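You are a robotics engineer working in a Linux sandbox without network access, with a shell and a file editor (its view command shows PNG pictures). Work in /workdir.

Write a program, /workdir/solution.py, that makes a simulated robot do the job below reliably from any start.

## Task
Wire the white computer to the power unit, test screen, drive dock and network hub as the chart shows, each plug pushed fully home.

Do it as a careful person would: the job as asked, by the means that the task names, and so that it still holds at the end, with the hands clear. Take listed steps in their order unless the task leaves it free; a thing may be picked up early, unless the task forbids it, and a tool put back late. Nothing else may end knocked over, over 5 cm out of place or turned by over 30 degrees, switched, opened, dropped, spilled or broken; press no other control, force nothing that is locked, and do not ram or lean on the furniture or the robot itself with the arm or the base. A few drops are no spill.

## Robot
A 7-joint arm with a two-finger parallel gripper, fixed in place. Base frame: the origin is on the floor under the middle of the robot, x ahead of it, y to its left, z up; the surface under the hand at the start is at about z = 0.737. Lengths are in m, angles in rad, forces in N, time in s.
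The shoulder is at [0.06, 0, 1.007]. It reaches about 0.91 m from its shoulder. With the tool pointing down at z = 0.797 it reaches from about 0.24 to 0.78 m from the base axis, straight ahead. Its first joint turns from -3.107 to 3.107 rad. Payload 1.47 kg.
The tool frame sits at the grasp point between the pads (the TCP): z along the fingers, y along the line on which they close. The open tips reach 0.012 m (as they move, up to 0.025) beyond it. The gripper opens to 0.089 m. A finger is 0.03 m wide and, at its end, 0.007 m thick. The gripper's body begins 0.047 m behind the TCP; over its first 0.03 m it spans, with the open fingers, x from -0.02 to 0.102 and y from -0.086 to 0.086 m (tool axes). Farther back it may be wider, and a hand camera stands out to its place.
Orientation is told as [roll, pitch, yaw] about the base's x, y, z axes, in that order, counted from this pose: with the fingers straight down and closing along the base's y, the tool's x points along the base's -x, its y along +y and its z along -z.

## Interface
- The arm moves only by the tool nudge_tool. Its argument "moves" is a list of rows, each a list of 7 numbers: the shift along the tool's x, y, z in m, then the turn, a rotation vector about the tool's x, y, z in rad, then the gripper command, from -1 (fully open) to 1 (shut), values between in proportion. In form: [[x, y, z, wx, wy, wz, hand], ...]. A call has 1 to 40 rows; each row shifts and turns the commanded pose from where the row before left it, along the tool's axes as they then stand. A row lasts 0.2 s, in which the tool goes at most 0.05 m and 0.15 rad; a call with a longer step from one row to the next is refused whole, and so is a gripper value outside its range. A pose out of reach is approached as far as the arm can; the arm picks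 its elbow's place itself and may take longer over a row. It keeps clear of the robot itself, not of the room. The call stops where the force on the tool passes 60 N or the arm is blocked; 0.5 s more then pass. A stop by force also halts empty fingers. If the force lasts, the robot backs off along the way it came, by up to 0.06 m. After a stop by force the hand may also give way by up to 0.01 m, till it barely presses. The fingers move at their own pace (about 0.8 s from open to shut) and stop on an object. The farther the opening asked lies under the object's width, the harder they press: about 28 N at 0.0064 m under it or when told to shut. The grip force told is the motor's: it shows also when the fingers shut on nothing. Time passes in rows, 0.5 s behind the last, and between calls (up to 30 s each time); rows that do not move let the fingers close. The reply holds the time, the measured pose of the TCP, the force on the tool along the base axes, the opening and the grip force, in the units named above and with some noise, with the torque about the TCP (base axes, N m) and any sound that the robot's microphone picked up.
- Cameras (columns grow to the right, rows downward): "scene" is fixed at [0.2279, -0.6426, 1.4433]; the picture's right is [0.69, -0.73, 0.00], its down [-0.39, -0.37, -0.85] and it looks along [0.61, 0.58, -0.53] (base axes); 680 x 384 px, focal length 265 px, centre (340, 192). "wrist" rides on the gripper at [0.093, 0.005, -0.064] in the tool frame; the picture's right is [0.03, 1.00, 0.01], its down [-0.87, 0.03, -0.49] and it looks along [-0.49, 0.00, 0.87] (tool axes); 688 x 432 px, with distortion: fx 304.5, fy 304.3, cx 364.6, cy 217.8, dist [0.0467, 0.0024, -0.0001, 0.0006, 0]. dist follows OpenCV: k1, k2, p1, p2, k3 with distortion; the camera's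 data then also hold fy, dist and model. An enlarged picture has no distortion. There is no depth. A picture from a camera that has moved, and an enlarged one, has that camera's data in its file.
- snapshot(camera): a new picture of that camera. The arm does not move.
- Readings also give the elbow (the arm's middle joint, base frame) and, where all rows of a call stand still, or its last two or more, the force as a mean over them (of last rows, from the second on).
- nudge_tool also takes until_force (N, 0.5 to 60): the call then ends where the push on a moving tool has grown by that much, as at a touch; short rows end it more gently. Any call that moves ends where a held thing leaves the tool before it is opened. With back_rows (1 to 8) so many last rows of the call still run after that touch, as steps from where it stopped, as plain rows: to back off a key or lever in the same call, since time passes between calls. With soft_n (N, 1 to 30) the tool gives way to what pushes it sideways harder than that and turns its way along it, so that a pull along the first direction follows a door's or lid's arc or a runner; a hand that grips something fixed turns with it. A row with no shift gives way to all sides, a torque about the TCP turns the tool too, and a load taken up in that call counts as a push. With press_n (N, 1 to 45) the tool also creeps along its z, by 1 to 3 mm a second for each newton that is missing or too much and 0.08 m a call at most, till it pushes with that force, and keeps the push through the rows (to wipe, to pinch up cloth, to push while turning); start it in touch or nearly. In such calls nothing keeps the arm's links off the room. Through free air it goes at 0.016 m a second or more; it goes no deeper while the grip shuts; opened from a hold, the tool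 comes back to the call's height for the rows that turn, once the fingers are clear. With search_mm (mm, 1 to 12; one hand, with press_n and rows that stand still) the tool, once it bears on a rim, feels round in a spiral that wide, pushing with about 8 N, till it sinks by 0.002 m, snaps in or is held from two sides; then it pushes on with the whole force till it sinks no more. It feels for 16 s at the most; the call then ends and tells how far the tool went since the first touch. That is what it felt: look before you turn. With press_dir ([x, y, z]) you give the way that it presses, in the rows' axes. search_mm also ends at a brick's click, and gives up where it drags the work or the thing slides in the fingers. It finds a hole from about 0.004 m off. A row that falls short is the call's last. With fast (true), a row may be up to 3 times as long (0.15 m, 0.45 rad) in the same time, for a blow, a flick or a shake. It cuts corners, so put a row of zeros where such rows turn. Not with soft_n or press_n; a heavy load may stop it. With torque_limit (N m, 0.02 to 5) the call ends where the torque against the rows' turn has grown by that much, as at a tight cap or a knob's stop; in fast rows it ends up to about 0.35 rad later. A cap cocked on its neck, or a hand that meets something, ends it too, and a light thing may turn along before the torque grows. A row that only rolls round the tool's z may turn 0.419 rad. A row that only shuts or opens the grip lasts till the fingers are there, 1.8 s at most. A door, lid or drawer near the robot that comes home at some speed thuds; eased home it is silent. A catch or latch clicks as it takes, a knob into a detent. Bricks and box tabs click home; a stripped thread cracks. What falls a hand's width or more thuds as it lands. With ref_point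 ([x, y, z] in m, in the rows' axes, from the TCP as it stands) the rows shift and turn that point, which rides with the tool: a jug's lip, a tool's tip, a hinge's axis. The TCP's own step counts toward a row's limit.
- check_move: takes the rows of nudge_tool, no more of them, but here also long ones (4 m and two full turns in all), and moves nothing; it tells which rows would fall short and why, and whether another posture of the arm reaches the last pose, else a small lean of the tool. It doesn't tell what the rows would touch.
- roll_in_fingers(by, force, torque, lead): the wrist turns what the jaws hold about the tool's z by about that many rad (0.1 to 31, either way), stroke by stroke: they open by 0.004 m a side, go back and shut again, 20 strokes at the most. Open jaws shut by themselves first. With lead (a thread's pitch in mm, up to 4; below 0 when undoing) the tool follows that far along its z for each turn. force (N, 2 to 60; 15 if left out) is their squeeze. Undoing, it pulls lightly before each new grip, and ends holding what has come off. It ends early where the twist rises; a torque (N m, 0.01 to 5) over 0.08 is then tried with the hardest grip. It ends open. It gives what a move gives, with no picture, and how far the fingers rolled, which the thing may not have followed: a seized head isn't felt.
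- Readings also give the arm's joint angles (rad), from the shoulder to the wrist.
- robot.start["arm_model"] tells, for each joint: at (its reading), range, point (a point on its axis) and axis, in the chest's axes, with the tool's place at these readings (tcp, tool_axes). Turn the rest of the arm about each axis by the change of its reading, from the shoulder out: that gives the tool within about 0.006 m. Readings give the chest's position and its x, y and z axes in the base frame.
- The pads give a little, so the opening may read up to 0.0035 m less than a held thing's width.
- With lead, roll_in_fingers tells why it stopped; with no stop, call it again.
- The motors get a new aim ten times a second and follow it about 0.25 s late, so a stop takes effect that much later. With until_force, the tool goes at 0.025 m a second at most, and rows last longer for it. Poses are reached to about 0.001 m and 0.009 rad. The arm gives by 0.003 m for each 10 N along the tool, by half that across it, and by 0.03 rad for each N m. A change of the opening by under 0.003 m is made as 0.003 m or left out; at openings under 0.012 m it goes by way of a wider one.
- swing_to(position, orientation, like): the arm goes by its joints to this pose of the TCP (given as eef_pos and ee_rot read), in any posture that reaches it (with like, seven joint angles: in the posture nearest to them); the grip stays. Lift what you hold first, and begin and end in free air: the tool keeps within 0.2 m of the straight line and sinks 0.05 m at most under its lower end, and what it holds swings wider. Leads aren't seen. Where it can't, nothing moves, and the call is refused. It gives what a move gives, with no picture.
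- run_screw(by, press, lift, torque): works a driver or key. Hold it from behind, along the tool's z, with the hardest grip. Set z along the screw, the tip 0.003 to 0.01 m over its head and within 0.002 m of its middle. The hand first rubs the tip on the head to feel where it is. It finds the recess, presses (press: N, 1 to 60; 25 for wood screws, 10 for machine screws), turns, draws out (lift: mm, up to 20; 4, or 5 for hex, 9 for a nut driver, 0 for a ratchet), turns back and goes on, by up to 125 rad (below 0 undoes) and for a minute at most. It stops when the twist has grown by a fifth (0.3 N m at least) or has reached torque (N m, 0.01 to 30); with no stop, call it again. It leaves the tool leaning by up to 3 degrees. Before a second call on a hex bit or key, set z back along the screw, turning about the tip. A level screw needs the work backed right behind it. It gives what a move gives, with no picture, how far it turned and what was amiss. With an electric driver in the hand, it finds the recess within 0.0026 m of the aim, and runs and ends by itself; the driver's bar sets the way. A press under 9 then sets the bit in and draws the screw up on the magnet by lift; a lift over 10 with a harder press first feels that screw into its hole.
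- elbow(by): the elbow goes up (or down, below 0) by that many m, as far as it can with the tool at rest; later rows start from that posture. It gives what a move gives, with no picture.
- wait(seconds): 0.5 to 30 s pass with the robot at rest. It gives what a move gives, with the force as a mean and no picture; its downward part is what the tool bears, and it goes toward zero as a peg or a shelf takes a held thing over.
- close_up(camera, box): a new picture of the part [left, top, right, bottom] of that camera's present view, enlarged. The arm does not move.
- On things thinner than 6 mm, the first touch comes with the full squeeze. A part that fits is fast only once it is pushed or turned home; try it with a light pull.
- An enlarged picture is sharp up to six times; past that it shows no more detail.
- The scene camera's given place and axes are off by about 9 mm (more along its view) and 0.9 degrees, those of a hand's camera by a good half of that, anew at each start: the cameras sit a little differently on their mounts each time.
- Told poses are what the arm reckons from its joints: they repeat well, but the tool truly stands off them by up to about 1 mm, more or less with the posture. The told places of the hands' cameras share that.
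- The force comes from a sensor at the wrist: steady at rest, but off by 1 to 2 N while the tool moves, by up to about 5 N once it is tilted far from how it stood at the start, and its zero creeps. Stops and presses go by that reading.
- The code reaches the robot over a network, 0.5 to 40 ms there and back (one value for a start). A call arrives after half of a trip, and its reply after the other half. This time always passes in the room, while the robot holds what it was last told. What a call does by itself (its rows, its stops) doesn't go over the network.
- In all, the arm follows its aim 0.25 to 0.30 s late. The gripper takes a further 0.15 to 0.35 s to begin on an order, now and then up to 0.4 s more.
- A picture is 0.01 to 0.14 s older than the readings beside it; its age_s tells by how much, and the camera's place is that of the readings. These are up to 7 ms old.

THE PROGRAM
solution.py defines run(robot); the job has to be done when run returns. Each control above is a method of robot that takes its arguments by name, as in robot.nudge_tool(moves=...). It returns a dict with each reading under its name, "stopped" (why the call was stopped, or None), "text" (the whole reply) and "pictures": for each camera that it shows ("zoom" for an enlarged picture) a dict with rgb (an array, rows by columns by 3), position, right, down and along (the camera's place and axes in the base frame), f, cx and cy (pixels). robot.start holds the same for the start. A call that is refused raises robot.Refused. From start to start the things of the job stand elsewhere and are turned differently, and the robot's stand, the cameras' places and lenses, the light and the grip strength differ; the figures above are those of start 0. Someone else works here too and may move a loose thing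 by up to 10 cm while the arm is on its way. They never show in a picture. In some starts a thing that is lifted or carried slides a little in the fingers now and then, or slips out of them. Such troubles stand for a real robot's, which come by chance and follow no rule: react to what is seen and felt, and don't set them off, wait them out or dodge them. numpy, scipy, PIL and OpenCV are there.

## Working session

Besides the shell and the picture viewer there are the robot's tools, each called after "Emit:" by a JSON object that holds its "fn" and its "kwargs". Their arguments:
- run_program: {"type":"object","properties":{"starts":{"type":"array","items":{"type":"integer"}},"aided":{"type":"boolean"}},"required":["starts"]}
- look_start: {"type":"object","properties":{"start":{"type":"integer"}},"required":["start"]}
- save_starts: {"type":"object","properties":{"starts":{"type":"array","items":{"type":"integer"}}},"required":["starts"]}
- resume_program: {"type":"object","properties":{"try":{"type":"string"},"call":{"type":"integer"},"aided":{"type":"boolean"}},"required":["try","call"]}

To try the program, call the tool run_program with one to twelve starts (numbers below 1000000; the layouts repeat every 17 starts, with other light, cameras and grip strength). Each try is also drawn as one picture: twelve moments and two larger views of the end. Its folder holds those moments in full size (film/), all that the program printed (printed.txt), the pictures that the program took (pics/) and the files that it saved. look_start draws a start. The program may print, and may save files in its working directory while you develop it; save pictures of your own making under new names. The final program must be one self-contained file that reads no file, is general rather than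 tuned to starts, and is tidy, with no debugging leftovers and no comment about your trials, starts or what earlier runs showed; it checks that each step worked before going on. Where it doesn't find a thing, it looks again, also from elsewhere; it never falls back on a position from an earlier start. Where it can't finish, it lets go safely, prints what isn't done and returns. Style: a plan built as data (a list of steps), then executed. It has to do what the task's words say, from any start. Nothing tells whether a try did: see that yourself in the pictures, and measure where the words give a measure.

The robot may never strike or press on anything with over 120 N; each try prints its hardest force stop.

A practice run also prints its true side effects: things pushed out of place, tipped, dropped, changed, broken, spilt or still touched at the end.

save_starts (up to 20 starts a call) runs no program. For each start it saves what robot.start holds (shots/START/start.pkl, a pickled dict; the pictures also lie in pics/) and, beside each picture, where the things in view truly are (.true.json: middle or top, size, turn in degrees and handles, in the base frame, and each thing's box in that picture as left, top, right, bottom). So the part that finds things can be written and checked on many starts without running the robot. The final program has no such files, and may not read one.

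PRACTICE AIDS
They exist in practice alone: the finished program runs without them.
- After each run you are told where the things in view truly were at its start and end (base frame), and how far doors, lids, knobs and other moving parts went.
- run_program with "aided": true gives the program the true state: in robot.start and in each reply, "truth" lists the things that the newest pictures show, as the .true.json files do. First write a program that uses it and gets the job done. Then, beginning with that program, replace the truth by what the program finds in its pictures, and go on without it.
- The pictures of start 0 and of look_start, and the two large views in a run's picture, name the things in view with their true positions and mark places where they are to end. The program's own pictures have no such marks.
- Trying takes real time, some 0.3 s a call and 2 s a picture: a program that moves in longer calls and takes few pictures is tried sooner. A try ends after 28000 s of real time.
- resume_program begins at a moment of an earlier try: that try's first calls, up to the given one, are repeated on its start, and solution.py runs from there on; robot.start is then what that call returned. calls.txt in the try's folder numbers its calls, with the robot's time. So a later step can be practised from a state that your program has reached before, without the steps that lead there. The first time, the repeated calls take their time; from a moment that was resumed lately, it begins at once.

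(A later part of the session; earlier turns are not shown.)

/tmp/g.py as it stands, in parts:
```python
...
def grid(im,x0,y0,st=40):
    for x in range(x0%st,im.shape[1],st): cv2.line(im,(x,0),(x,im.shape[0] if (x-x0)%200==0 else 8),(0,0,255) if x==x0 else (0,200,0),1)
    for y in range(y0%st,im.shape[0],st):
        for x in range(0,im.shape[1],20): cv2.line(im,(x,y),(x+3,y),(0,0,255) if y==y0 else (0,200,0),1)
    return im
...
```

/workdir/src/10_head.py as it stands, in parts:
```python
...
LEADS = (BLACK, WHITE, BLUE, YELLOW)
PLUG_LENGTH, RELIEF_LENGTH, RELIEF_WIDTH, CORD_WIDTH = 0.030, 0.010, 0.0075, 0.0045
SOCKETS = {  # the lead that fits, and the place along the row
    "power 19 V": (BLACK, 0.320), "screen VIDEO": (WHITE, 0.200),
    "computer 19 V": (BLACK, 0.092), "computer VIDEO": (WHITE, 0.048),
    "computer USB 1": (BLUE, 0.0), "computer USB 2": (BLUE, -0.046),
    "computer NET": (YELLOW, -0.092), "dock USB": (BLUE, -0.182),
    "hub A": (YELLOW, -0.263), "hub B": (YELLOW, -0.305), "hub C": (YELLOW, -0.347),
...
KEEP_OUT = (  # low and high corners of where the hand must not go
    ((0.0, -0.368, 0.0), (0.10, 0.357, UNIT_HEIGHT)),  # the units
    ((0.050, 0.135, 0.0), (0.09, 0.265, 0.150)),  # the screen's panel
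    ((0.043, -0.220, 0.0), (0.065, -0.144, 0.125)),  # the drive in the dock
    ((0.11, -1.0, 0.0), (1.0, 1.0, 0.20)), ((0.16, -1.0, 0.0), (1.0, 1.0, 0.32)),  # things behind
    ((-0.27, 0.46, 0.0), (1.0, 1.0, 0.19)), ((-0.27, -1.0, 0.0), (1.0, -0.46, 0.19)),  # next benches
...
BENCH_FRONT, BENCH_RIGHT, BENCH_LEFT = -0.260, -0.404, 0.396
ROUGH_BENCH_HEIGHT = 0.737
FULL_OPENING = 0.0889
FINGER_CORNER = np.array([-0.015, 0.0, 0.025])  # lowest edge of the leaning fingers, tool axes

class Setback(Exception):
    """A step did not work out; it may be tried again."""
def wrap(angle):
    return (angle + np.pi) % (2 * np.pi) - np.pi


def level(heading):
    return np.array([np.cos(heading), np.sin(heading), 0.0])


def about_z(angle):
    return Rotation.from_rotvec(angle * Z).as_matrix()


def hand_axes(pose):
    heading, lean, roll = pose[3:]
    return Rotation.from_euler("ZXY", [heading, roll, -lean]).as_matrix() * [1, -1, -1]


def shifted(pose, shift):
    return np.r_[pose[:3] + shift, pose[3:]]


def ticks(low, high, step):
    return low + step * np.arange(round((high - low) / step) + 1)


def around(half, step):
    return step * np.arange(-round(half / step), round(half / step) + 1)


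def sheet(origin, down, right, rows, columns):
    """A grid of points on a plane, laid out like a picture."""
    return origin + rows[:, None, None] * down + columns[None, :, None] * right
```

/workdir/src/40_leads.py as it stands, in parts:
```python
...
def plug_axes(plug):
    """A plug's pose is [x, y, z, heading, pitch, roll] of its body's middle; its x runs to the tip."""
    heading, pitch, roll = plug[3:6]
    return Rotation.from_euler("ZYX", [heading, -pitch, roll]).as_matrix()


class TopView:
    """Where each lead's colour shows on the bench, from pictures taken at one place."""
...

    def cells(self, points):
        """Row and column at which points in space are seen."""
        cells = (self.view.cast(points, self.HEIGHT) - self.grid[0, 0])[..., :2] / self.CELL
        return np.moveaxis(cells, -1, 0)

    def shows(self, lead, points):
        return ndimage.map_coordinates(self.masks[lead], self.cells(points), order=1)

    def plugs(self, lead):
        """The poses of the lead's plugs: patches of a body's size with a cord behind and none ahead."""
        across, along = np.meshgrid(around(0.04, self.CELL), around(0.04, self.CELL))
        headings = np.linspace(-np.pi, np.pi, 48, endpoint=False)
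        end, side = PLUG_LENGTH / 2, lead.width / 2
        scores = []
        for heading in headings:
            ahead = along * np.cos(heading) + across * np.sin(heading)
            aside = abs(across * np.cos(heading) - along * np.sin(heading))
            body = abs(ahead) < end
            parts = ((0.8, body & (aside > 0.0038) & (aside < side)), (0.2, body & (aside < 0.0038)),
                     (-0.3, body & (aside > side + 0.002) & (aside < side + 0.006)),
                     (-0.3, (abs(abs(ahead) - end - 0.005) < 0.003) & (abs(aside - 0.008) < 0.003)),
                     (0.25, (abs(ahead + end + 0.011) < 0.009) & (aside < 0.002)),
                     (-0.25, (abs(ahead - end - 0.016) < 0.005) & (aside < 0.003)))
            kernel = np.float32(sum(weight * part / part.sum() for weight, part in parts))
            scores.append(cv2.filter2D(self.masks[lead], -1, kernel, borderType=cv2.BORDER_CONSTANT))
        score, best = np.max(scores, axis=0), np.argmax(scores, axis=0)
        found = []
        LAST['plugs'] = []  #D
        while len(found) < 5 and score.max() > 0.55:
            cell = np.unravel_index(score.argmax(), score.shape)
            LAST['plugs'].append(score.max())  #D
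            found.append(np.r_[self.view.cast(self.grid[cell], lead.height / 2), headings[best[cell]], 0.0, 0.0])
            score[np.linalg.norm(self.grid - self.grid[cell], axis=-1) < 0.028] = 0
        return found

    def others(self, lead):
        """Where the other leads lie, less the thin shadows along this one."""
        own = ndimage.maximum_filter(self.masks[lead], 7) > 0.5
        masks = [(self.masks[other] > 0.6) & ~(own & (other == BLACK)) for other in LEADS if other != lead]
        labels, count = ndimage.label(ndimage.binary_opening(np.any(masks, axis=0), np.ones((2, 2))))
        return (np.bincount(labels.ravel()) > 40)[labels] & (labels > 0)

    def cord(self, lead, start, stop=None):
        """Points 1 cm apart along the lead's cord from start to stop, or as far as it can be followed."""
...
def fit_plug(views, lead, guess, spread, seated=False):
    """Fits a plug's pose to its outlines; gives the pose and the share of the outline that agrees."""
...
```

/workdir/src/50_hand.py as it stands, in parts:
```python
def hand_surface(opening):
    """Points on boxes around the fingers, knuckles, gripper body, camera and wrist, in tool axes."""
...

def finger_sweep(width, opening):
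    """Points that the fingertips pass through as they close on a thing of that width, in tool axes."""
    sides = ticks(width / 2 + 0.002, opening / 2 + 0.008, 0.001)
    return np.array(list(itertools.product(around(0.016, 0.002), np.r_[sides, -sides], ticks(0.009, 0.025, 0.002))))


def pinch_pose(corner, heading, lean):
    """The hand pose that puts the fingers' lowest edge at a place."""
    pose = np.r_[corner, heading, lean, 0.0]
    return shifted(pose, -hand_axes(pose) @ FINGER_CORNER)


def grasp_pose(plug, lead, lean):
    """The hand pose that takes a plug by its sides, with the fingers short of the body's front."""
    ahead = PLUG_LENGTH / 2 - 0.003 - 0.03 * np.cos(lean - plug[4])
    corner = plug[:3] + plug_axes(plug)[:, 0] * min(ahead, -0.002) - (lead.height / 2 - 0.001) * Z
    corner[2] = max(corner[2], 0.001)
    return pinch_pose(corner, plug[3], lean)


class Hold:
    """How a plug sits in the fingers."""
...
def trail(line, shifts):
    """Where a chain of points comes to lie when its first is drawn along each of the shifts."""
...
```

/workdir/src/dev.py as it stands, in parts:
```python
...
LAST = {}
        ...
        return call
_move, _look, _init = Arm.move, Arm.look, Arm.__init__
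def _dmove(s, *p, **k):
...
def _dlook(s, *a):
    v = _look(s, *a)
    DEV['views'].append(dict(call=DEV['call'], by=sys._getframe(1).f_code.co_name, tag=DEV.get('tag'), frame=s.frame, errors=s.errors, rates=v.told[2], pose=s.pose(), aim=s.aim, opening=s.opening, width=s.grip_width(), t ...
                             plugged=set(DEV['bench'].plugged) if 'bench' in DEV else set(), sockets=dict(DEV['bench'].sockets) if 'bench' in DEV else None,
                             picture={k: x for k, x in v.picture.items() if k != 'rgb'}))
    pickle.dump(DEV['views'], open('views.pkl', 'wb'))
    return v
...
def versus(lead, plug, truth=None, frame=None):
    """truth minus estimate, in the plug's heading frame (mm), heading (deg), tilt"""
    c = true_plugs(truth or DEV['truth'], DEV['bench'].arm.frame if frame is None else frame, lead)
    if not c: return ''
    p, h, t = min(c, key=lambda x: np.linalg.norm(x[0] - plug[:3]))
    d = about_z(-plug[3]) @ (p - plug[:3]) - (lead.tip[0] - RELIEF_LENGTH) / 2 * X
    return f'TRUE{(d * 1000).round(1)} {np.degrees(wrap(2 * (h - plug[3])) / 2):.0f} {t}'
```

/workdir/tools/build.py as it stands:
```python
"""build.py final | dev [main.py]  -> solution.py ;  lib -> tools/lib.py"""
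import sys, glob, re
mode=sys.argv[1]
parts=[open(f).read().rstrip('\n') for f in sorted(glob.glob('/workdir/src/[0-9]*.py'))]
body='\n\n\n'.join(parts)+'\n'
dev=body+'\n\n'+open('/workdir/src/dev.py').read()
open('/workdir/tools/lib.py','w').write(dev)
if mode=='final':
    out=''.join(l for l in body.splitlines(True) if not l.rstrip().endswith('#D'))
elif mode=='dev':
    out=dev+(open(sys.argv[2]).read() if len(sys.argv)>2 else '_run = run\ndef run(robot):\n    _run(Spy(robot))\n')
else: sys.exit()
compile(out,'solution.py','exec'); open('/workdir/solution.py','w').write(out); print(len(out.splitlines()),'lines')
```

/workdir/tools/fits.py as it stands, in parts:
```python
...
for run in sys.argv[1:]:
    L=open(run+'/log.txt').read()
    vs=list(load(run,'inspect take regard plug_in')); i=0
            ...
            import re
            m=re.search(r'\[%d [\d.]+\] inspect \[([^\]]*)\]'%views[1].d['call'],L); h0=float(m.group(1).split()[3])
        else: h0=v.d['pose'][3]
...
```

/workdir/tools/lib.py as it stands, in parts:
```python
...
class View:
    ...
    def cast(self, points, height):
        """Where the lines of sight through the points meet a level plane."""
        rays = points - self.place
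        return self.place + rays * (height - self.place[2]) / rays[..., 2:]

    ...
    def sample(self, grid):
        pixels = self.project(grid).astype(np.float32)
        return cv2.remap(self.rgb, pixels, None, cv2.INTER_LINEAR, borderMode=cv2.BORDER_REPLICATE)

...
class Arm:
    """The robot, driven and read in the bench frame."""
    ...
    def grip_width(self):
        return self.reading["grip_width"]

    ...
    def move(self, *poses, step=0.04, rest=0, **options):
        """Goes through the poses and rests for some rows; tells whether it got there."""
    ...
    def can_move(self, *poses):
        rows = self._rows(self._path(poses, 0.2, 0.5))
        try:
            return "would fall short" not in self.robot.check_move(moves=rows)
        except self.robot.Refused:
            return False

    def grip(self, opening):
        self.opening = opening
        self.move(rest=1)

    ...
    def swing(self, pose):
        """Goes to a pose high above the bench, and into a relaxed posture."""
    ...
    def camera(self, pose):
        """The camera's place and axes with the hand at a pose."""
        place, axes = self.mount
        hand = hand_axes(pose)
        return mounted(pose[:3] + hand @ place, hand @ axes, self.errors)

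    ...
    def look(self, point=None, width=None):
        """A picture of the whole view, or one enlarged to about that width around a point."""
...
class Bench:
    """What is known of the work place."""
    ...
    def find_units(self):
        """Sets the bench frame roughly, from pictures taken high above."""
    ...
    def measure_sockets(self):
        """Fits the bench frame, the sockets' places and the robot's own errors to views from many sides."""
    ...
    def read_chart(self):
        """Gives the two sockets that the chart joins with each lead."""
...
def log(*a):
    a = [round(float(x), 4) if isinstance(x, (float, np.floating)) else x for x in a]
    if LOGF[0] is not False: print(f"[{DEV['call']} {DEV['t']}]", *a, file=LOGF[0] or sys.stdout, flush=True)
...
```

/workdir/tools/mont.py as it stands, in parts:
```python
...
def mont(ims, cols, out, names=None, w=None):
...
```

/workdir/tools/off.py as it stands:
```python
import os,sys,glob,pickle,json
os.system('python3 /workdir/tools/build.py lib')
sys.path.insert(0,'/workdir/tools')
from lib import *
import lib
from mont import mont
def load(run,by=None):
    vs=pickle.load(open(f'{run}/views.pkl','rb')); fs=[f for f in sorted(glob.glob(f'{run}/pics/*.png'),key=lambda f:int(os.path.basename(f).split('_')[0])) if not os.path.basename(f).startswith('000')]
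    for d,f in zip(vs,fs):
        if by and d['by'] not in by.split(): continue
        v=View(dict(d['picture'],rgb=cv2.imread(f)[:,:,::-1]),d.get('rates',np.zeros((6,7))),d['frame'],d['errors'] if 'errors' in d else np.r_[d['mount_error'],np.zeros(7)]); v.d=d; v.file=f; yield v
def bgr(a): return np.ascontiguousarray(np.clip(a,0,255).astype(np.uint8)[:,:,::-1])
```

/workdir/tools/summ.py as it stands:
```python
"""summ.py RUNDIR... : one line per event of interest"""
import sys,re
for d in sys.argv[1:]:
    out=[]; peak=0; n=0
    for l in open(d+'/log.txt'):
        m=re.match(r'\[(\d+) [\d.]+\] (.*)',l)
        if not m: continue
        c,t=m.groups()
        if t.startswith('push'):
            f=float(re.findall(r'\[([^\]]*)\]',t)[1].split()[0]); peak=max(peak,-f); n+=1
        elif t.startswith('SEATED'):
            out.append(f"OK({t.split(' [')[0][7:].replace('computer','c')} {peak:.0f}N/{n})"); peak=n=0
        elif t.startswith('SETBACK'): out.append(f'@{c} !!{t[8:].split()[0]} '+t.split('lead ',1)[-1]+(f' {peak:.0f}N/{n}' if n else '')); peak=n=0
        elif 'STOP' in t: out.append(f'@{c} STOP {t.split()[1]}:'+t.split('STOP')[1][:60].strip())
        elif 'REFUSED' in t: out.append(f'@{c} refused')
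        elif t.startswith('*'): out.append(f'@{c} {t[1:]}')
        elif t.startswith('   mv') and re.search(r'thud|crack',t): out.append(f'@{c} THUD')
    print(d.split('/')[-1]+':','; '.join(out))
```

```bash
cd /workdir && cat > tools/pushes.py <<'E'
"""pushes.py RUN... [-k key] : gap/force curves"""
import sys,re
key=sys.argv[sys.argv.index('-k')+1] if '-k' in sys.argv else ''
for d in [a for a in sys.argv[1:] if a.startswith('runs')]:
    seq=[]
    for l in open(d+'/log.txt'):
        m=re.match(r'\[(\d+) [\d.]+\] (.*)',l)
        if not m: continue
        c,t=m.groups()
        if t.startswith('push'):
            p,f=[[float(x) for x in g.split()] for g in re.findall(r'\[([^\]]*)\]',t)[:2]]
            seq.append(f"{-p[0]:.1f}:{-f[0]:.0f}"+(f"({f[1]:.0f},{f[2]:.0f})" if max(abs(f[1]),abs(f[2]))>2.5 else '')+('!' if 'snap' in t else ''))
        elif seq and (t.startswith('SEATED') or t.startswith('SETBACK')):
            name=t.split(' [')[0][7:24]
            if key in name or key==c: print(d[-2:],c,name,' '.join(seq[:int(__import__('os').environ.get('N',40))]))
            seq=[]
E
N=11 python3 tools/pushes.py runs/014_start6 runs/014_start4 runs/014_start12
```

```text
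t6 54 power 19 V 7.5:3 7.4:8(-3,2) 7.4:13(-5,3) 7.0:16(-6,4) 3.9:17(-5,3) 1.5:19(-6,3) -0.8:18(-5,2)!
t6 86 computer 19 V 7.9:3 7.9:7 7.8:13(-4,4) 7.8:19(-5,6) 7.6:21(-4,6) 3.0:19(-3,5) -0.1:18(-3,3)!
t6 118 screen VIDEO 6.3:-0 5.5:3 5.3:10(-3,4) 3.0:12(-4,4) 1.5:12(-4,3) 1.5:18(-5,6) -1.6:18(-4,4)!
t6 147 computer VIDEO 8.5:5 7.3:9(-1,4) 7.2:13(-2,5) 3.9:14(-1,5) 1.6:14(-1,3)!
t6 178 dock USB 7.4:3 6.2:8(-1,4) 4.9:11(-2,4) 3.7:13(-1,4) 3.7:18(-2,6) -0.3:17(-1,3)!
t6 233 hub B 10.7:3 8.8:5(-0,3) 5.8:5 4.7:10(-0,4) 4.1:14(0,5) -0.8:11(-0,3)!
t6 266 computer NET 10.2:2 9.0:5(-1,3) 6.0:5 5.2:8(-0,4) 4.6:13(-1,5) 4.0:17(-1,6) 3.3:21(-1,7) -0.8:18(-1,3)!
t4 71 power 19 V 7.9:2 8.0:8(-4,3) 7.9:11(-3,3) 7.8:15(-5,4) 7.8:21(-7,6) 7.9:24(-7,6) 7.8:27(-7,6) 7.6:31(-8,6) 7.6:35(-8,7) 7.6:38(-8,7) 7.5:41(-8,6)
t4 107 computer 19 V 7.8:2 7.3:10(-1,3) 7.3:13(-2,3) 7.4:19(-3,6) 7.3:24(-3,7) 7.3:28(-4,8) 7.4:32(-4,8) 7.4:37(-4,9) 7.1:40(-5,8) 6.9:44(-5,8) -3.4:32(-1,3)!
t4 136 screen VIDEO 7.9:4 7.0:8 5.1:11 2.8:14(-2,3) 0.6:12(-2,3)!
t4 190 dock USB 8.3:5 7.1:10(-1,4) 6.1:13(-0,4) 3.1:14(0,4) 0.9:14(-0,3)!
t4 220 computer USB 2 7.8:4 6.3:7(0,3) 5.1:11(-0,4) 5.0:15(0,5) 1.1:15(0,5)!
t4 253 hub B 10.8:2 9.2:6 6.3:5 5.8:10(0,3) 4.6:15(1,4) 3.7:18(1,4) 3.6:22(2,5) -0.0:20(0,4)!
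t4 286 computer NET 10.5:2 9.0:6 6.0:6 5.5:10 4.7:15(-2,4) 4.0:20(-4,4) 3.6:24(-4,4) -0.5:21!
12 54 power 19 V 7.5:1 6.8:6 4.6:7 4.1:10(-3,1) 3.3:13(-3,1) 0.7:15(-5,2) -1.1:15(-4,1)!
12 115 computer VIDEO 9.4:7(-2,4) 9.2:12(-3,5) 9.1:4 9.1:10(-2,3) 7.4:14(-4,4) 6.2:14(-3,3) 3.3:17(-4,4) 1.0:15(-3,2)!
12 163  white video lead 9.4:2 9.4:6 9.4:11(-4,3) 9.1:1 9.1:6 9.1:11(-4,3) 9.3:2 9.3:8(-4,3) 9.3:13(-4,4) 8.7:2 8.7:8(-3,2)
12 204 screen VIDEO 6.7:0 3.1:0 1.7:2 1.7:6 1.7:12(-3,3) 1.6:16(-4,4) 1.6:20(-5,5) 1.6:24(-6,6) 1.5:29(-8,7) 1.5:32(-8,7) 1.5:36(-8,6)
12 233 dock USB 7.4:3 6.2:6(-0,3) 5.1:10(-1,4) 2.9:10(-1,3) 0.3:12(-0,4)!
12 262 computer USB 2 6.9:3 6.0:7(0,3) 4.4:10(0,4) 1.4:11(-0,3) -0.5:11(0,3)!
12 292 hub B 10.7:3(0,3) 8.8:4 5.8:4 4.8:8(0,4) 0.1:6!
```

```bash
cd /workdir && cat > src/60_wire.py <<'E'
CARRY_HEIGHT, DRAG_HEIGHT = 0.056, 0.02
SEAT = -PLUG_LENGTH / 2 * X  # a plug's middle from its socket, when it is home
HARDEST_PUSH = 48.0


class Wirer:
    """Takes up the leads and plugs them in."""

    def __init__(self, bench):
        self.bench = bench
        self.arm = bench.arm
        self.way_back = []  # poses that lead to where the held thing was taken up
        self.chance = np.random.default_rng(0)

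    def clearance(self, poses, opening):
        """The least distance of the hand from the units and the plugs in them, over some poses."""
        boxes = list(KEEP_OUT)
        for name in self.bench.plugged:
            lead, socket = SOCKETS[name][0], self.bench.sockets[name]
            half = np.array([0.0, lead.width, lead.height]) / 2
            boxes.append((socket - half - (PLUG_LENGTH + RELIEF_LENGTH) * X, socket + half))
        low, high = np.moveaxis(boxes, 1, 0)
        surface = hand_surface(opening)
        points = np.concatenate([pose[:3] + surface @ hand_axes(pose).T for pose in poses])[:, None]
        return np.maximum(low - points, points - high).max(-1).min()

    def rise(self, y=0.0):
        """Takes the empty hand up to where it sees the whole bench."""
        arm = self.arm
        if arm.aim[2] < 0.12:
            arm.move(np.r_[arm.aim[:2], 0.12, arm.aim[3:]], step=0.03)
        if arm.aim[2] < 0.26:
            arm.move(np.r_[-0.17, arm.aim[1].clip(-0.25, 0.25), 0.28, arm.aim[3], 0.2, 0.0])
        pose = np.array([-0.2, y, 0.45, 0.0, 0.38, 0.0])
        right = arm.camera(pose)[1][:, 0]
        pose[3] = -np.arctan2(right[0], -right[1])
        arm.move(pose)
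        arm.swing(pose)

    def survey(self, y):
        self.rise(y)
        return TopView(*[self.arm.look(np.array([-0.13, side, 0.0]), 0.62) for side in (-0.2, 0.2)])

    def look_down(self, eye, point, width):
        pose = np.r_[eye, 0.0, np.clip(0.5 + (point[0] - eye[0]) / eye[2], 0.2, 0.6), 0.0]
        self.arm.move(shifted(pose, eye - self.arm.camera(pose)[0]), rest=2)
        return self.arm.look(point, width)

    def pair_up(self, lead, top):
        """The lead's loose plugs, each with the socket on its own side; the outer socket comes first."""
        left, right = self.bench.chart[lead]
        free = [name for name in (left, right) if name not in self.bench.plugged]
        found = top.plugs(lead, [self.bench.sockets[name] + SEAT for name in self.bench.plugged])[:len(free)]
        log('loose', [(round(s, 2), p[[0, 1, 3]].round(3)) for p, s in found])  #D
        pairs = []
        for (plug, _), (other, score) in zip(found, found[::-1]):
            leftward = plug[1] - other[1] if other is not plug and score > 0.8 else np.sin(plug[3])
            name = free[0] if leftward > 0 else free[-1]
            side = 0.8 if name == left else -0.8
            pairs.append((np.r_[plug[:3], wrap(plug[3] - side) + side, plug[4:]], name))
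        return sorted(pairs, key=lambda pair: -abs(SOCKETS[pair[1]][1]))

    def inspect(self, lead, plug):
        """Looks at a loose plug from both sides; gives its pose, or None, and the top views around it."""
        across = 0.07 * level(plug[3] + np.pi / 2)
        middle = np.array([min(plug[0], -0.02 - abs(across[0])), plug[1].clip(-0.3, 0.27), 0.235])
        views = [self.look_down(eye, plug[:3], 0.15) for eye in (middle + across, middle - across)]
        best, needed = None, 0.4
        for roll in (0.0, np.pi / 2)[:1 + (lead.width != lead.height)]:
            lying, _ = fit_plug(views, lead, np.r_[plug[:5], roll], [0.004, 0.003, 0.002, 0.15, 0.02, 0.02])
            fitted, share = fit_plug(views, lead, lying, [0.001, 0.001, 0.002, 0.05, 0.1, 0.1])
            log('inspect', fitted, share, LAST['bias'], versus(lead, fitted))  #D
            if share > needed:
                best, needed = fitted, share + 0.05
        return best, [TopView(view) for view in views]

    def grasps(self, lead, plug, tops):
        """The hand poses and openings with which a plug can be taken, best first."""
        face = sheet(plug[:3] + lead.height / 2 * Z, level(plug[3]), level(plug[3] + np.pi / 2),
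                     around(PLUG_LENGTH / 2 - 0.002, 0.001), around(lead.width / 2 - 0.003, 0.001))
        if max((top.shows(top.masks[other], face) > 0.5).sum() for top in tops for other in set(LEADS) - {lead}) > 12:
            log('*covered')  #D
            return []
        tip = plug[:3] + (PLUG_LENGTH + lead.tip[0]) / 2 * plug_axes(plug)[:, 0]
        masks = [top.others(lead) & ~top.near(tip, 0.01) for top in tops]
        found = []
        for lean, spare in itertools.product((0.8, 0.95, 0.65, 1.05, 0.5), (0.012, 0.006)):
            pose, opening = grasp_pose(plug, lead, lean), lead.width + spare
            sweep = finger_sweep(pose, lead.width, opening)
            crowded = np.all([top.shows(mask, sweep) for top, mask in zip(tops, masks)], axis=0).any()
            if not crowded and self.clearance([pose], opening) > 0.003:
                found.append((pose, opening))
        if not found: log('*crowded' if crowded else '*no room')  #D
        return found

    def route(self, grasp, opening, goal):
        """Ways to a grasp and on from it to a goal that the arm can follow, or None."""
        above = np.r_[grasp[:2], 0.11, grasp[3:]]
        lifted = shifted(grasp, CARRY_HEIGHT * Z)
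        over = np.r_[min(goal[0], -0.075), goal[1], lifted[2], goal[3:]]
        if self.clearance([above, lifted, goal], opening) < 0.002:
            return None
        for approach, carry in itertools.product(ways(self.arm.aim, above), ways(lifted, over)):
            if (self.clearance(carry, opening) > 0.003
                    and self.arm.can_move(*approach, grasp, lifted, *carry, shifted(goal, 0.023 * X))):
                return approach, [lifted, *carry]
        return None

    def close_on(self, grasp, width):
        """Lowers the open fingers to a pose and grips a thing of that width."""
        arm = self.arm
        arm.aim = arm.pose()
        if not arm.move(grasp, step=0.005, until_force=6, rest=1) and arm.aim[2] > grasp[2] + 0.001:
            raise Setback("the fingers met something on their way down")
        self.way_back = [grasp]
        arm.grip(0.0)
        if not -0.002 < arm.grip_width() - width < 0.001:
            raise Setback("the fingers did not close on the right thing")

    def take(self, lead, plug, grasp, opening, approach):
        """Grips a plug after a last look at it."""
        arm = self.arm
        arm.opening = opening
        if not arm.move(*approach, shifted(grasp, 0.035 * Z), rest=2):
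            raise Setback("the plug could not be reached")
        seen, share = fit_plug([arm.look(plug[:3], 0.1)], lead, plug, [0.003, 0.002, 1e-4, 0.05, 0.005, 0.005])
        log('hover', (seen - plug).round(4), share)  #D
        if share < 0.35 or np.linalg.norm((seen - plug)[:3]) > 0.003:
            raise Setback("the plug is no longer where it was")
        self.close_on(grasp_pose(seen, lead, grasp[4]), lead.width)
        return self.regard(lead, Hold(arm.pose(), seen))

    def regard(self, lead, hold):
        """Looks how the plug sits in the fingers."""
        arm = self.arm
        if arm.grip_width() < lead.width - 0.002:
            raise Setback("the plug slipped out of the fingers")
        plug = hold.plug(arm.pose())
        seen, share = fit_plug([arm.look(plug[:3], 0.1)], lead, plug, [0.004, 0.0005, 1e-4, 0.005, 0.005, 0.005])
        log('regard', (about_z(-plug[3]) @ (seen - plug)[:3] * 1000).round(1), (seen - plug)[3:], share, versus(lead, seen))  #D
        if share < 0.3:
            raise Setback("the plug sits askew in the fingers")
        return Hold(arm.pose(), seen)

    def push(self, home, travel, rim=None):
        """Pushes from some way short of a hand pose up to it, giving way sideways.

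        Tells how it ended: with a snap, on the rim (met at that distance from the pose), or stuck.
        """
        arm = self.arm
        arm.aim = arm.pose()
        arm.move(shifted(home, -travel * X), step=0.004, rest=2)
        idle, start = arm.force(), arm.pose()
        change, drift, outcome = np.r_[0.004 * X, 0, 0, 0], np.zeros(3), "stuck"
        for _ in range(40):
            moved = arm.move(arm.aim + change, step=0.0025, rest=2)
            pose, force = arm.pose(), arm.force() - idle
            log('push', ((pose - home)[:3] * 1000).round(1), force.round(1), (pose - home)[3:].round(3), arm.reading.get("heard"))  #D
            if "snap" in arm.reading["text"]:
                outcome = "snap"
            elif rim and -force[0] > 11 and home[0] - pose[0] > rim - 0.001:
                outcome = "rim"
            if outcome != "stuck" or not moved or -force[0] > HARDEST_PUSH or pose[0] > home[0] + 0.002:
                break
            give = 0.0003 * force * (Y + Z)
            drift += 0.3 * give
            change = np.r_[0.002 * X + give + drift, 0.5 * (start - pose)[3:]]
        arm.move(np.r_[pose[:3] + 0.001 * X, home[3:]], step=0.005, rest=2)
        return outcome

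    def let_go(self):
        arm = self.arm
        self.way_back = []
        arm.grip(arm.grip_width() + 0.01)
        arm.move(shifted(arm.aim, 0.025 * (Z - hand_axes(arm.aim)[:, 2])), step=0.01, rest=1)

    def set_down(self):
        """Lays what the hand holds back where it was taken up."""
        arm = self.arm
        if self.way_back:
            if arm.grip_width() > 0.002:
                arm.move(*self.way_back[:-1], shifted(self.way_back[-1], 0.002 * Z), step=0.02, until_force=12)
            self.let_go()

    def gap(self, name, view):
        """How far the plug stands out of a socket; None if no plug is seen in it."""
        plug = np.r_[self.bench.sockets[name] + SEAT, 0, 0, 0]
        seen, share = fit_plug([view], SOCKETS[name][0], plug, [0.005, 0.0005, 1e-4, 0.02, 0.005, 0.005], seated=True)
        log('gap', name, ((seen - plug)[:3] * 1000).round(1), share, versus(SOCKETS[name][0], plug))  #D
        return plug[0] - seen[0] if share > 0.5 else None

    def press_home(self, name, gap):
        """Pushes a plug that is partly in by its shoulders, with a finger on either side of the cord."""
        arm = self.arm
        rear = self.bench.sockets[name] + 2 * SEAT
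        home = pinch_pose(rear, 0.0, 0.8)
        home = shifted(home, 2 * FINGER_CORNER[0] * hand_axes(home)[:, 0])
        behind = shifted(home, -(gap + 0.003) * X)
        arm.grip(0.025)
        arm.move(shifted(behind, 0.05 * Z))
        arm.move(behind, step=0.005, until_force=6)
        arm.grip(RELIEF_WIDTH + 0.0005)
        self.push(home, gap + 0.003)
        arm.move(behind, step=0.005)
        self.let_go()
        log('*pressed', name, gap)  #D

    def plug_in(self, lead, hold, carry, name):
        arm, socket = self.arm, self.bench.sockets[name]
        ready = hold.pose(socket + SEAT - (lead.tip[0] + 0.012) * X)
        carry = [*carry, np.r_[ready[:2], carry[-1][2] - 0.015, ready[3:]], ready]
        for pose in carry:
            if not arm.move(pose, step=0.02, until_force=12, rest=2 * (pose is ready)):
                raise Setback("the plug was not carried to its socket")
            self.way_back.insert(0, pose)
        for offset in (0.0, 0.0015, -0.0015, 0.003, -0.003):
            hold = self.regard(lead, hold)
            outcome = self.push(hold.pose(socket + SEAT + offset * Z), lead.tip[0] + 0.002, rim=lead.tip[0])
            if outcome != "rim":
                break
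            log('*rim')  #D
            arm.move(ready, step=0.005, rest=2)
        else:
            raise Setback("the plug did not find its socket")
        if outcome == "stuck":
            gap = self.gap(name, arm.look(socket + SEAT, 0.1))
            log('*stuck', gap)  #D
            if gap is None or gap > lead.tip[0] - 0.003:
                raise Setback("the plug did not go in")
        self.let_go()
        gap = self.gap(name, arm.look(socket + SEAT, 0.1))
        if gap is not None and (outcome != "snap" or gap > 0.0012):
            self.press_home(name, gap)
            gap = self.gap(name, arm.look(socket + SEAT, 0.1))
        if gap is None or gap > 0.0015:
            raise Setback("the plug is not home")
        self.bench.plugged.add(name)
        log('SEATED', name, '[', round(gap * 1000, 1))  #D

    def pinches(self, line, index, top, others):
        """The hand poses in which the fingers get at a cord at one of its points, and at nothing else."""
        run = line[index + 1] - line[index - 1]
        heading = wrap(2 * np.arctan2(run[1], run[0])) / 2
        poses = [pinch_pose(np.r_[line[index, :2], 0.0006], wrap(2 * (heading + skew)) / 2, lean)
                 for skew, lean in itertools.product((0.0, 0.4, -0.4, 0.8, -0.8), (0.7, 0.3))]
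        return [pose for pose in poses if not top.shows(others, finger_sweep(pose, 0.0, CORD_OPENING)).any()
                and self.clearance([pose, shifted(pose, 0.04 * Z), shifted(pose, 0.08 * Z)], CORD_OPENING) > 0.004]

    def draw_out(self, lead, top, plugs):
        """Drags a lead by its cord so that a plug that cannot be taken, or is not seen, comes into the open."""
        arm = self.arm
        anchors = [self.bench.sockets[name] - (PLUG_LENGTH + RELIEF_LENGTH) * X
                   for name in self.bench.chart[lead] if name in self.bench.plugged]
        ends = [plug[:3] - (PLUG_LENGTH / 2 + RELIEF_LENGTH) * level(plug[3]) for plug in plugs] + anchors
        if plugs:
            line = np.r_[[np.r_[plugs[0][:2], CORD_WIDTH / 2]], top.cord(lead, *ends[:2])]
        else:
            line = top.cord(lead, ends[0] if ends else top.thickest(lead))[::-1]
        others = top.others(lead)
        LAST['line'] = line  #D
        for index, shift in drags(lead, line, top, others, anchors, self.chance):
            for pinch in self.pinches(line, index, top, others)[:3]:
                down = shifted(pinch, shift + 0.003 * Z)
                drag = [shifted(pinch, DRAG_HEIGHT * Z), shifted(pinch, shift + DRAG_HEIGHT * Z), down]
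                approach = [np.r_[min(pinch[0], -0.1), pinch[1], 0.14, pinch[3:]], shifted(pinch, 0.08 * Z),
                            shifted(pinch, 0.025 * Z)]
                if (self.clearance(np.linspace(*drag[:2], 8), CORD_WIDTH) > 0.003
                        and arm.can_move(*approach, pinch, *drag)):
                    log('*drag', lead.name[:3], index, line[index, :2].round(3), shift[:2].round(2))  #D
                    arm.opening = CORD_OPENING
                    if not arm.move(*approach, rest=1):
                        raise Setback("the cord could not be reached")
                    self.close_on(pinch, CORD_WIDTH)
                    arm.move(*drag, step=0.02, until_force=8)
                    self.let_go()
                    return
        raise Setback("the lead cannot be got at")

    def advance(self, lead, setbacks):
        """Plugs in one end of a lead, or moves the lead so that this can be done."""
        side = np.sign(sum(SOCKETS[name][1] for name in self.bench.chart[lead]))
        top = self.survey(side * (0.1, 0.2, -0.05)[setbacks % 3])
        awkward = []
        for plug, name in self.pair_up(lead, top):
            plug, tops = self.inspect(lead, plug)
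            if plug is None:
                log('*no plug')  #D
                continue
            awkward.append(plug)
            if abs(plug[5]) > 0.7:
                log('*on side')  #D
                continue
            for grasp, opening in self.grasps(lead, plug, tops) if setbacks % 3 < 2 else []:
                route = self.route(grasp, opening, Hold(grasp, plug).pose(self.bench.sockets[name] + SEAT))
                if route:
                    self.plug_in(lead, self.take(lead, plug, grasp, opening, route[0]), route[1], name)
                    return
                log('no route', grasp[4])  #D
        self.draw_out(lead, top, awkward)

    def connected(self, lead):
        return self.bench.plugged.issuperset(self.bench.chart[lead])

    def check_plugs(self):
        """Looks at every plug from above, presses home what stands out and notes what is missing."""
        for name in [name for name in SOCKETS if name in self.bench.plugged]:
            seat = self.bench.sockets[name] + SEAT
            eye = np.array([-0.04, seat[1].clip(-0.3, 0.27), 0.22])
            gap = self.gap(name, self.look_down(eye, seat, 0.1))
            if gap is not None and gap > 0.002:
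                self.press_home(name, gap)
                gap = self.gap(name, self.look_down(eye, seat, 0.1))
            if gap is None or gap > 0.002:
                log('*LOST', name, gap)  #D
                self.bench.plugged.remove(name)
E
python3 - <<'E'
s=open('/workdir/src/50_hand.py').read()
a=s.index('def finger_sweep'); b=s.index('def pinch_pose')
s=s[:a]+'''def finger_sweep(pose, width, opening):
    """Points close to the bench that the fingertips pass through as they close on a thing of that width."""
    sides = ticks(width / 2 + 0.002, opening / 2 + 0.008, 0.001)
    points = np.array(list(itertools.product(around(0.016, 0.002), np.r_[sides, -sides], ticks(0.009, 0.025, 0.002))))
    points = pose[:3] + points @ hand_axes(pose).T
    return points[points[:, 2] < 0.009]


def ways(start, stop):
    """Ways between two hand poses; a wide turn is best made with the hand near upright, to spare the wrist."""
    between = [start + share * (stop - start) for share in (0.15, 0.85)]
    upright = [np.r_[pose[:4], min(pose[4], 0.35), 0.0] for pose in between]
    return [[stop]] if abs(stop[3] - start[3]) < 0.7 else [[*upright, stop], [stop]]


'''+s[b:]
s+='''

def drags(lead, line, top, others, anchors, chance):
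    """Where to hold a lead's line and how to shift that point to free the plug at its head, best first."""
    shifts = sheet(np.zeros(3), X, Y, around(0.2, 0.02), around(0.24, 0.02)).reshape(-1, 3)
    room = ndimage.distance_transform_edt(~others) * top.CELL
    crossings = np.cumsum(top.shows(room, line) < 0.006)
    found = []
    for index in range(3, len(line) - (9 if anchors else 2)):
        if top.shows(top.masks[lead], line[index - 1:index + 2]).mean() < 0.5:
            continue
        held, *_, rear, plug = trail(line[index::-1], shifts)
        heading = np.arctan2(*(plug - rear).T[1::-1])
        score = (np.minimum(top.shows(room, plug), 0.04) - abs(plug[:, 0] - plug[:, 0].clip(-0.21, -0.09))
                 - abs(plug[:, 1] - plug[:, 1].clip(-0.3, 0.3)) - 0.02 * np.maximum(abs(heading) - 1.6, 0)
                 - 0.03 * np.linalg.norm(shifts, axis=1) - 0.0004 * index - 0.003 * crossings[index]
                 + chance.normal(0, 0.001, len(shifts)))
        allowed = ((held[:, 0] > BENCH_FRONT + 0.01) & (held[:, 0] < -0.08) & (abs(held[:, 1]) < 0.34)
                   & (np.linalg.norm(plug - line[0], axis=1) > 0.035))
        for anchor in anchors:
            allowed &= np.linalg.norm(held - anchor, axis=1) < lead.cord - 0.01 * index - 0.02
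        if allowed.any():
            found.append((score[allowed].max(), index, shifts[allowed][score[allowed].argmax()]))
    return [(index, shift) for _, index, shift in sorted(found, reverse=True)]
'''
open('/workdir/src/50_hand.py','w').write(s)
s=open('/workdir/src/40_leads.py').read()
a=s.index('    def cells(self'); b=s.index('        across, along = np.meshgrid')
s=s[:a]+'''    def shows(self, layer, points):
        """What a layer over the bench holds where points in space are seen."""
        cells = (self.view.cast(points, self.HEIGHT) - self.grid[0, 0])[..., :2] / self.CELL
        return ndimage.map_coordinates(layer, np.moveaxis(cells, -1, 0), order=0)

    def near(self, point, radius):
        return np.linalg.norm(self.grid - self.view.cast(point, self.HEIGHT), axis=-1) < radius

    def thickest(self, lead):
        return self.grid.reshape(-1, 3)[ndimage.uniform_filter(self.masks[lead], 21).argmax()]

    def plugs(self, lead, taken):
        """Poses and scores of patches of a plug's size with a cord behind and none ahead, but for those taken."""
'''+s[b:]
a=s.index('        found = []\n        LAST'); b=s.index('    def others(')
s=s[:a]+'''        for place in taken:
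            score[self.near(place, 0.015)] = 0
        found = []
        while len(found) < 2 and score.max() > 0.55:
            cell = np.unravel_index(score.argmax(), score.shape)
            place = self.view.cast(self.grid[cell], lead.height / 2)
            found.append((np.r_[place, headings[best[cell]], 0.0, 0.0], score[cell]))
            score[self.near(place, 0.028)] = 0
        return found

'''+s[b:]
open('/workdir/src/40_leads.py','w').write(s)
s=open('/workdir/src/10_head.py').read()
s=s.replace("FULL_OPENING = 0.0889\n","FULL_OPENING, CORD_OPENING = 0.0889, 0.02\n")
open('/workdir/src/10_head.py','w').write(s)
s=open('/workdir/src/dev.py').read()
s=s.replace("by=sys._getframe(1).f_code.co_name, tag","by=_caller(), tag")
s=s.replace("_move, _look, _init =","def _caller():\n    f = sys._getframe(2)\n    while f.f_code.co_name in ('look_down', '<listcomp>'): f = f.f_back\n    return f.f_code.co_name\n_move, _look, _init =")
open('/workdir/src/dev.py','w').write(s)
s=open('/workdir/tools/summ.py').read()
s=s.replace("elif 'STOP' in t:","elif 'STOP' in t and 'look_down' not in t:").replace("{peak:.0f}N/{n})\"); peak","{peak:.0f}N/{n} {t.split('[')[1].strip()})\"); peak")
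open('/workdir/tools/summ.py','w').write(s)
E
cat > src/70_plan.py <<'E'
def run(robot):
    bench = Bench(Arm(robot))
    wirer = Wirer(bench)
    bench.find_units()
    bench.measure_sockets()
    bench.chart = bench.read_chart()
    for lead in LEADS:
        setbacks = 0
        for _ in range(8):
            if wirer.connected(lead):
                break
            try:
                wirer.advance(lead, setbacks)
                setbacks = 0
            except Setback as setback:
                log('SETBACK', lead.name, setback)  #D
                setbacks += 1
                wirer.set_down()
    wirer.rise()
    wirer.check_plugs()
    print(len(bench.plugged))
    wirer.survey(0.0)
E
cat > /tmp/a.py <<'E'
from off import *
import time
ims=[]
for run,call in (('runs/014_start12',170),('runs/014_start11',400),('runs/014_start6',200),('runs/014_start4',150)):
    vs=list(load(run,'survey <listcomp>')); pairs=list(zip(vs[::2],vs[1::2])); p=[p for p in pairs if p[0].d['call']<=call][-1]
    top=TopView(*p); d=p[0].d; im=np.zeros(top.grid.shape)
    for v in p: m=v.shows(top.grid); im[m]=v.sample(top.grid)[m]
    im=bgr(im)
    px=lambda q:np.int32(((top.view.cast(q,top.HEIGHT)-top.grid[0,0])[...,1::-1]/top.CELL).round())
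    for lead in LEADS:
        anchors=[d['sockets'][n]-0.04*X for n in d['plugged'] if SOCKETS[n][0]==lead]
        if len(anchors)==2: continue
        plugs=[q for q,s in top.plugs(lead,[d['sockets'][n]+SEAT for n in d['plugged']])][:2-len(anchors)]
        ends=[q[:3]-0.025*level(q[3]) for q in plugs]+anchors
        t=time.time()
        line=np.r_[[np.r_[plugs[0][:2],CORD_WIDTH/2]],top.cord(lead,*ends[:2])]
        free=top.cord(lead,ends[-1])
        dr=drags(lead,line,top,top.others(lead),anchors,np.random.default_rng(0))
        print(run[-2:],lead.name[:3],len(line),len(free),(free[-1]-plugs[0][:3])[:2].round(3),len(dr),dr[:1],round(time.time()-t,1))
        for q in px(line): cv2.circle(im,tuple(map(int,q)),1,(0,0,255),-1)
        if dr:
            i,sh=dr[0]; cv2.arrowedLine(im,tuple(map(int,px(line[i]))),tuple(map(int,px(line[i]+sh))),(0,255,0),1)
            cv2.polylines(im,[px(trail(line[i::-1],sh[None])[:,0])],False,(255,0,255),2)
    ims.append(im[::-1,::-1])
mont(ims,2,'/workdir/view/m.png')
E
tools/py /tmp/a.py
```

```text
12 bla 38 41 [-0.011 -0.01 ] 22 [(4, array([0.04, 0.22, 0.  ]))] 0.2
12 whi 30 32 [-0.013  0.004] 18 [(4, array([-0.02, -0.1 ,  0.  ]))] 0.1
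12 blu 29 32 [-0.005 -0.015] 24 [(4, array([-0.02,  0.04,  0.  ]))] 0.2
12 yel 36 39 [-0.005 -0.009] 31 [(4, array([-0.02,  0.04,  0.  ]))] 0.3
11 bla 38 20 [0.112 0.196] 25 [(3, array([-0.04,  0.02,  0.  ]))] 0.2
11 whi 32 20 [-0.043  0.143] 18 [(3, array([-0.02,  0.2 ,  0.  ]))] 0.2
11 blu 30 33 [-0.006  0.012] 18 [(3, array([-0.12, -0.1 ,  0.  ]))] 0.1
t6 blu 29 33 [0.011 0.013] 17 [(3, array([-0.06,  0.  ,  0.  ]))] 0.1
t6 yel 36 39 [-0.004  0.014] 31 [(3, array([-0.04, -0.02,  0.  ]))] 0.3
t4 whi 31 31 [-0.015  0.037] 18 [(3, array([-0.04,  0.14,  0.  ]))] 0.2
t4 blu 29 32 [-0.011 -0.01 ] 24 [(3, array([-0.08,  0.04,  0.  ]))] 0.2
t4 yel 33 4 [-0.028 -0.339] 3 [(3, array([0.04, 0.14, 0.  ]))] 0.1
```

View /workdir/view/m.png

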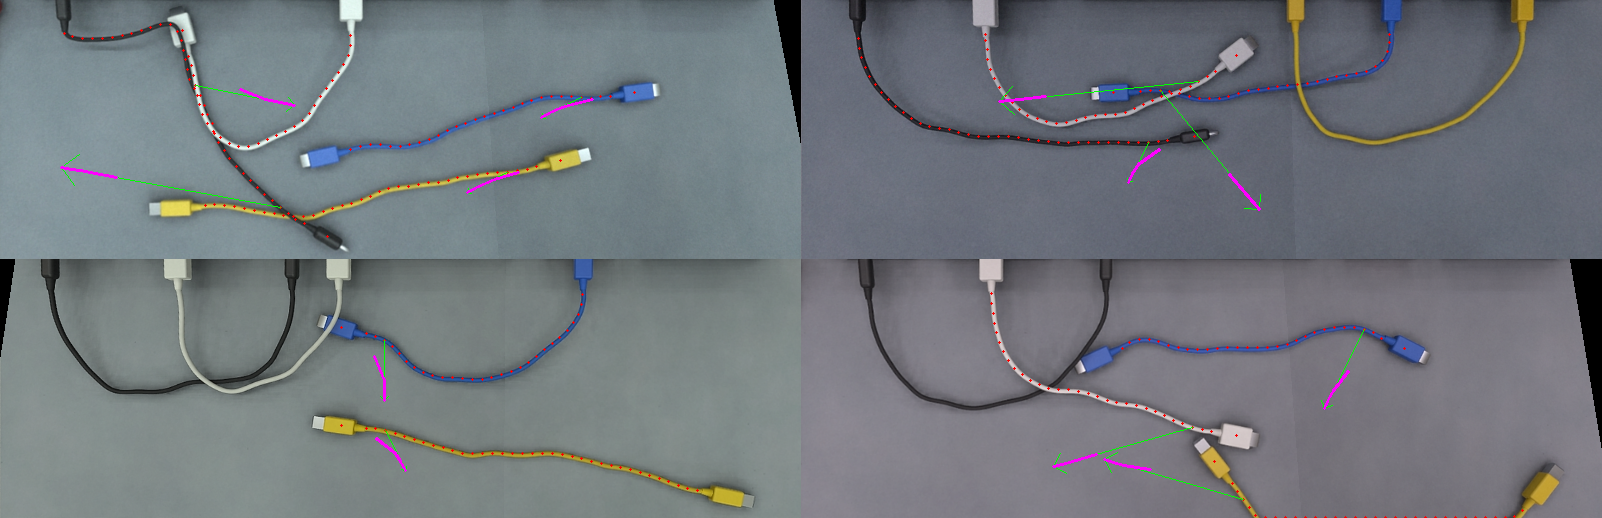

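```bash
cd /workdir && cat > tools/sub.py <<'E'
def sub(f, *pairs):
    p='/workdir/src/'+f if '/' not in f else f; s=open(p).read()
    for a,b in zip(pairs[::2],pairs[1::2]):
        assert s.count(a)==1,(s.count(a),a)
        s=s.replace(a,b)
    open(p,'w').write(s)
def between(f, a, b, new):
    p='/workdir/src/'+f; s=open(p).read(); i=s.index(a); j=s.index(b,i+1) if b else len(s)
    open(p,'w').write(s[:i]+new+s[j:])
E
cat > /tmp/e.py <<'E'
from sub import *
sub('50_hand.py','def drags(lead, line, top, others, anchors, chance):','def drags(lead, line, top, others, anchors, goal, chance):',
"""                 - 0.03 * np.linalg.norm(shifts, axis=1) - 0.0004 * index - 0.003 * crossings[index]
                 + chance.normal(0, 0.001, len(shifts)))""",
"""                 - 0.06 * np.linalg.norm(shifts, axis=1) - 0.08 * np.maximum(abs(plug[:, 1] - goal) - 0.04, 0)
                 - 0.0004 * index - 0.003 * crossings[index] + chance.normal(0, 0.001, len(shifts)))""")
sub('60_wire.py','def draw_out(self, lead, top, plugs):','def draw_out(self, lead, top, plugs, name):',
'anchors, self.chance):','anchors, SOCKETS[name][1], self.chance):',
"""        awkward = []
""","""        awkward, names = [], []
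""","""            awkward.append(plug)
""","""            awkward.append(plug)
            names.append(name)
""","""        self.draw_out(lead, top, awkward)
""","""        self.draw_out(lead, top, awkward, (names or self.free(lead))[0])
""","""    def connected(self, lead):
        return self.bench.plugged.issuperset(self.bench.chart[lead])
""","""    def free(self, lead):
        \"\"\"The sockets that still wait for this lead, from left to right.\"\"\"
        return [name for name in self.bench.chart[lead] if name not in self.bench.plugged]
""","""        left, right = self.bench.chart[lead]
        free = [name for name in (left, right) if name not in self.bench.plugged]
""","""        free = self.free(lead)
""","if name == left else","if name == self.bench.chart[lead][0] else")
sub('70_plan.py','if wirer.connected(lead):','if not wirer.free(lead):')
E
tools/py /tmp/e.py && python3 tools/build.py dev
```

```text
1165 lines
```

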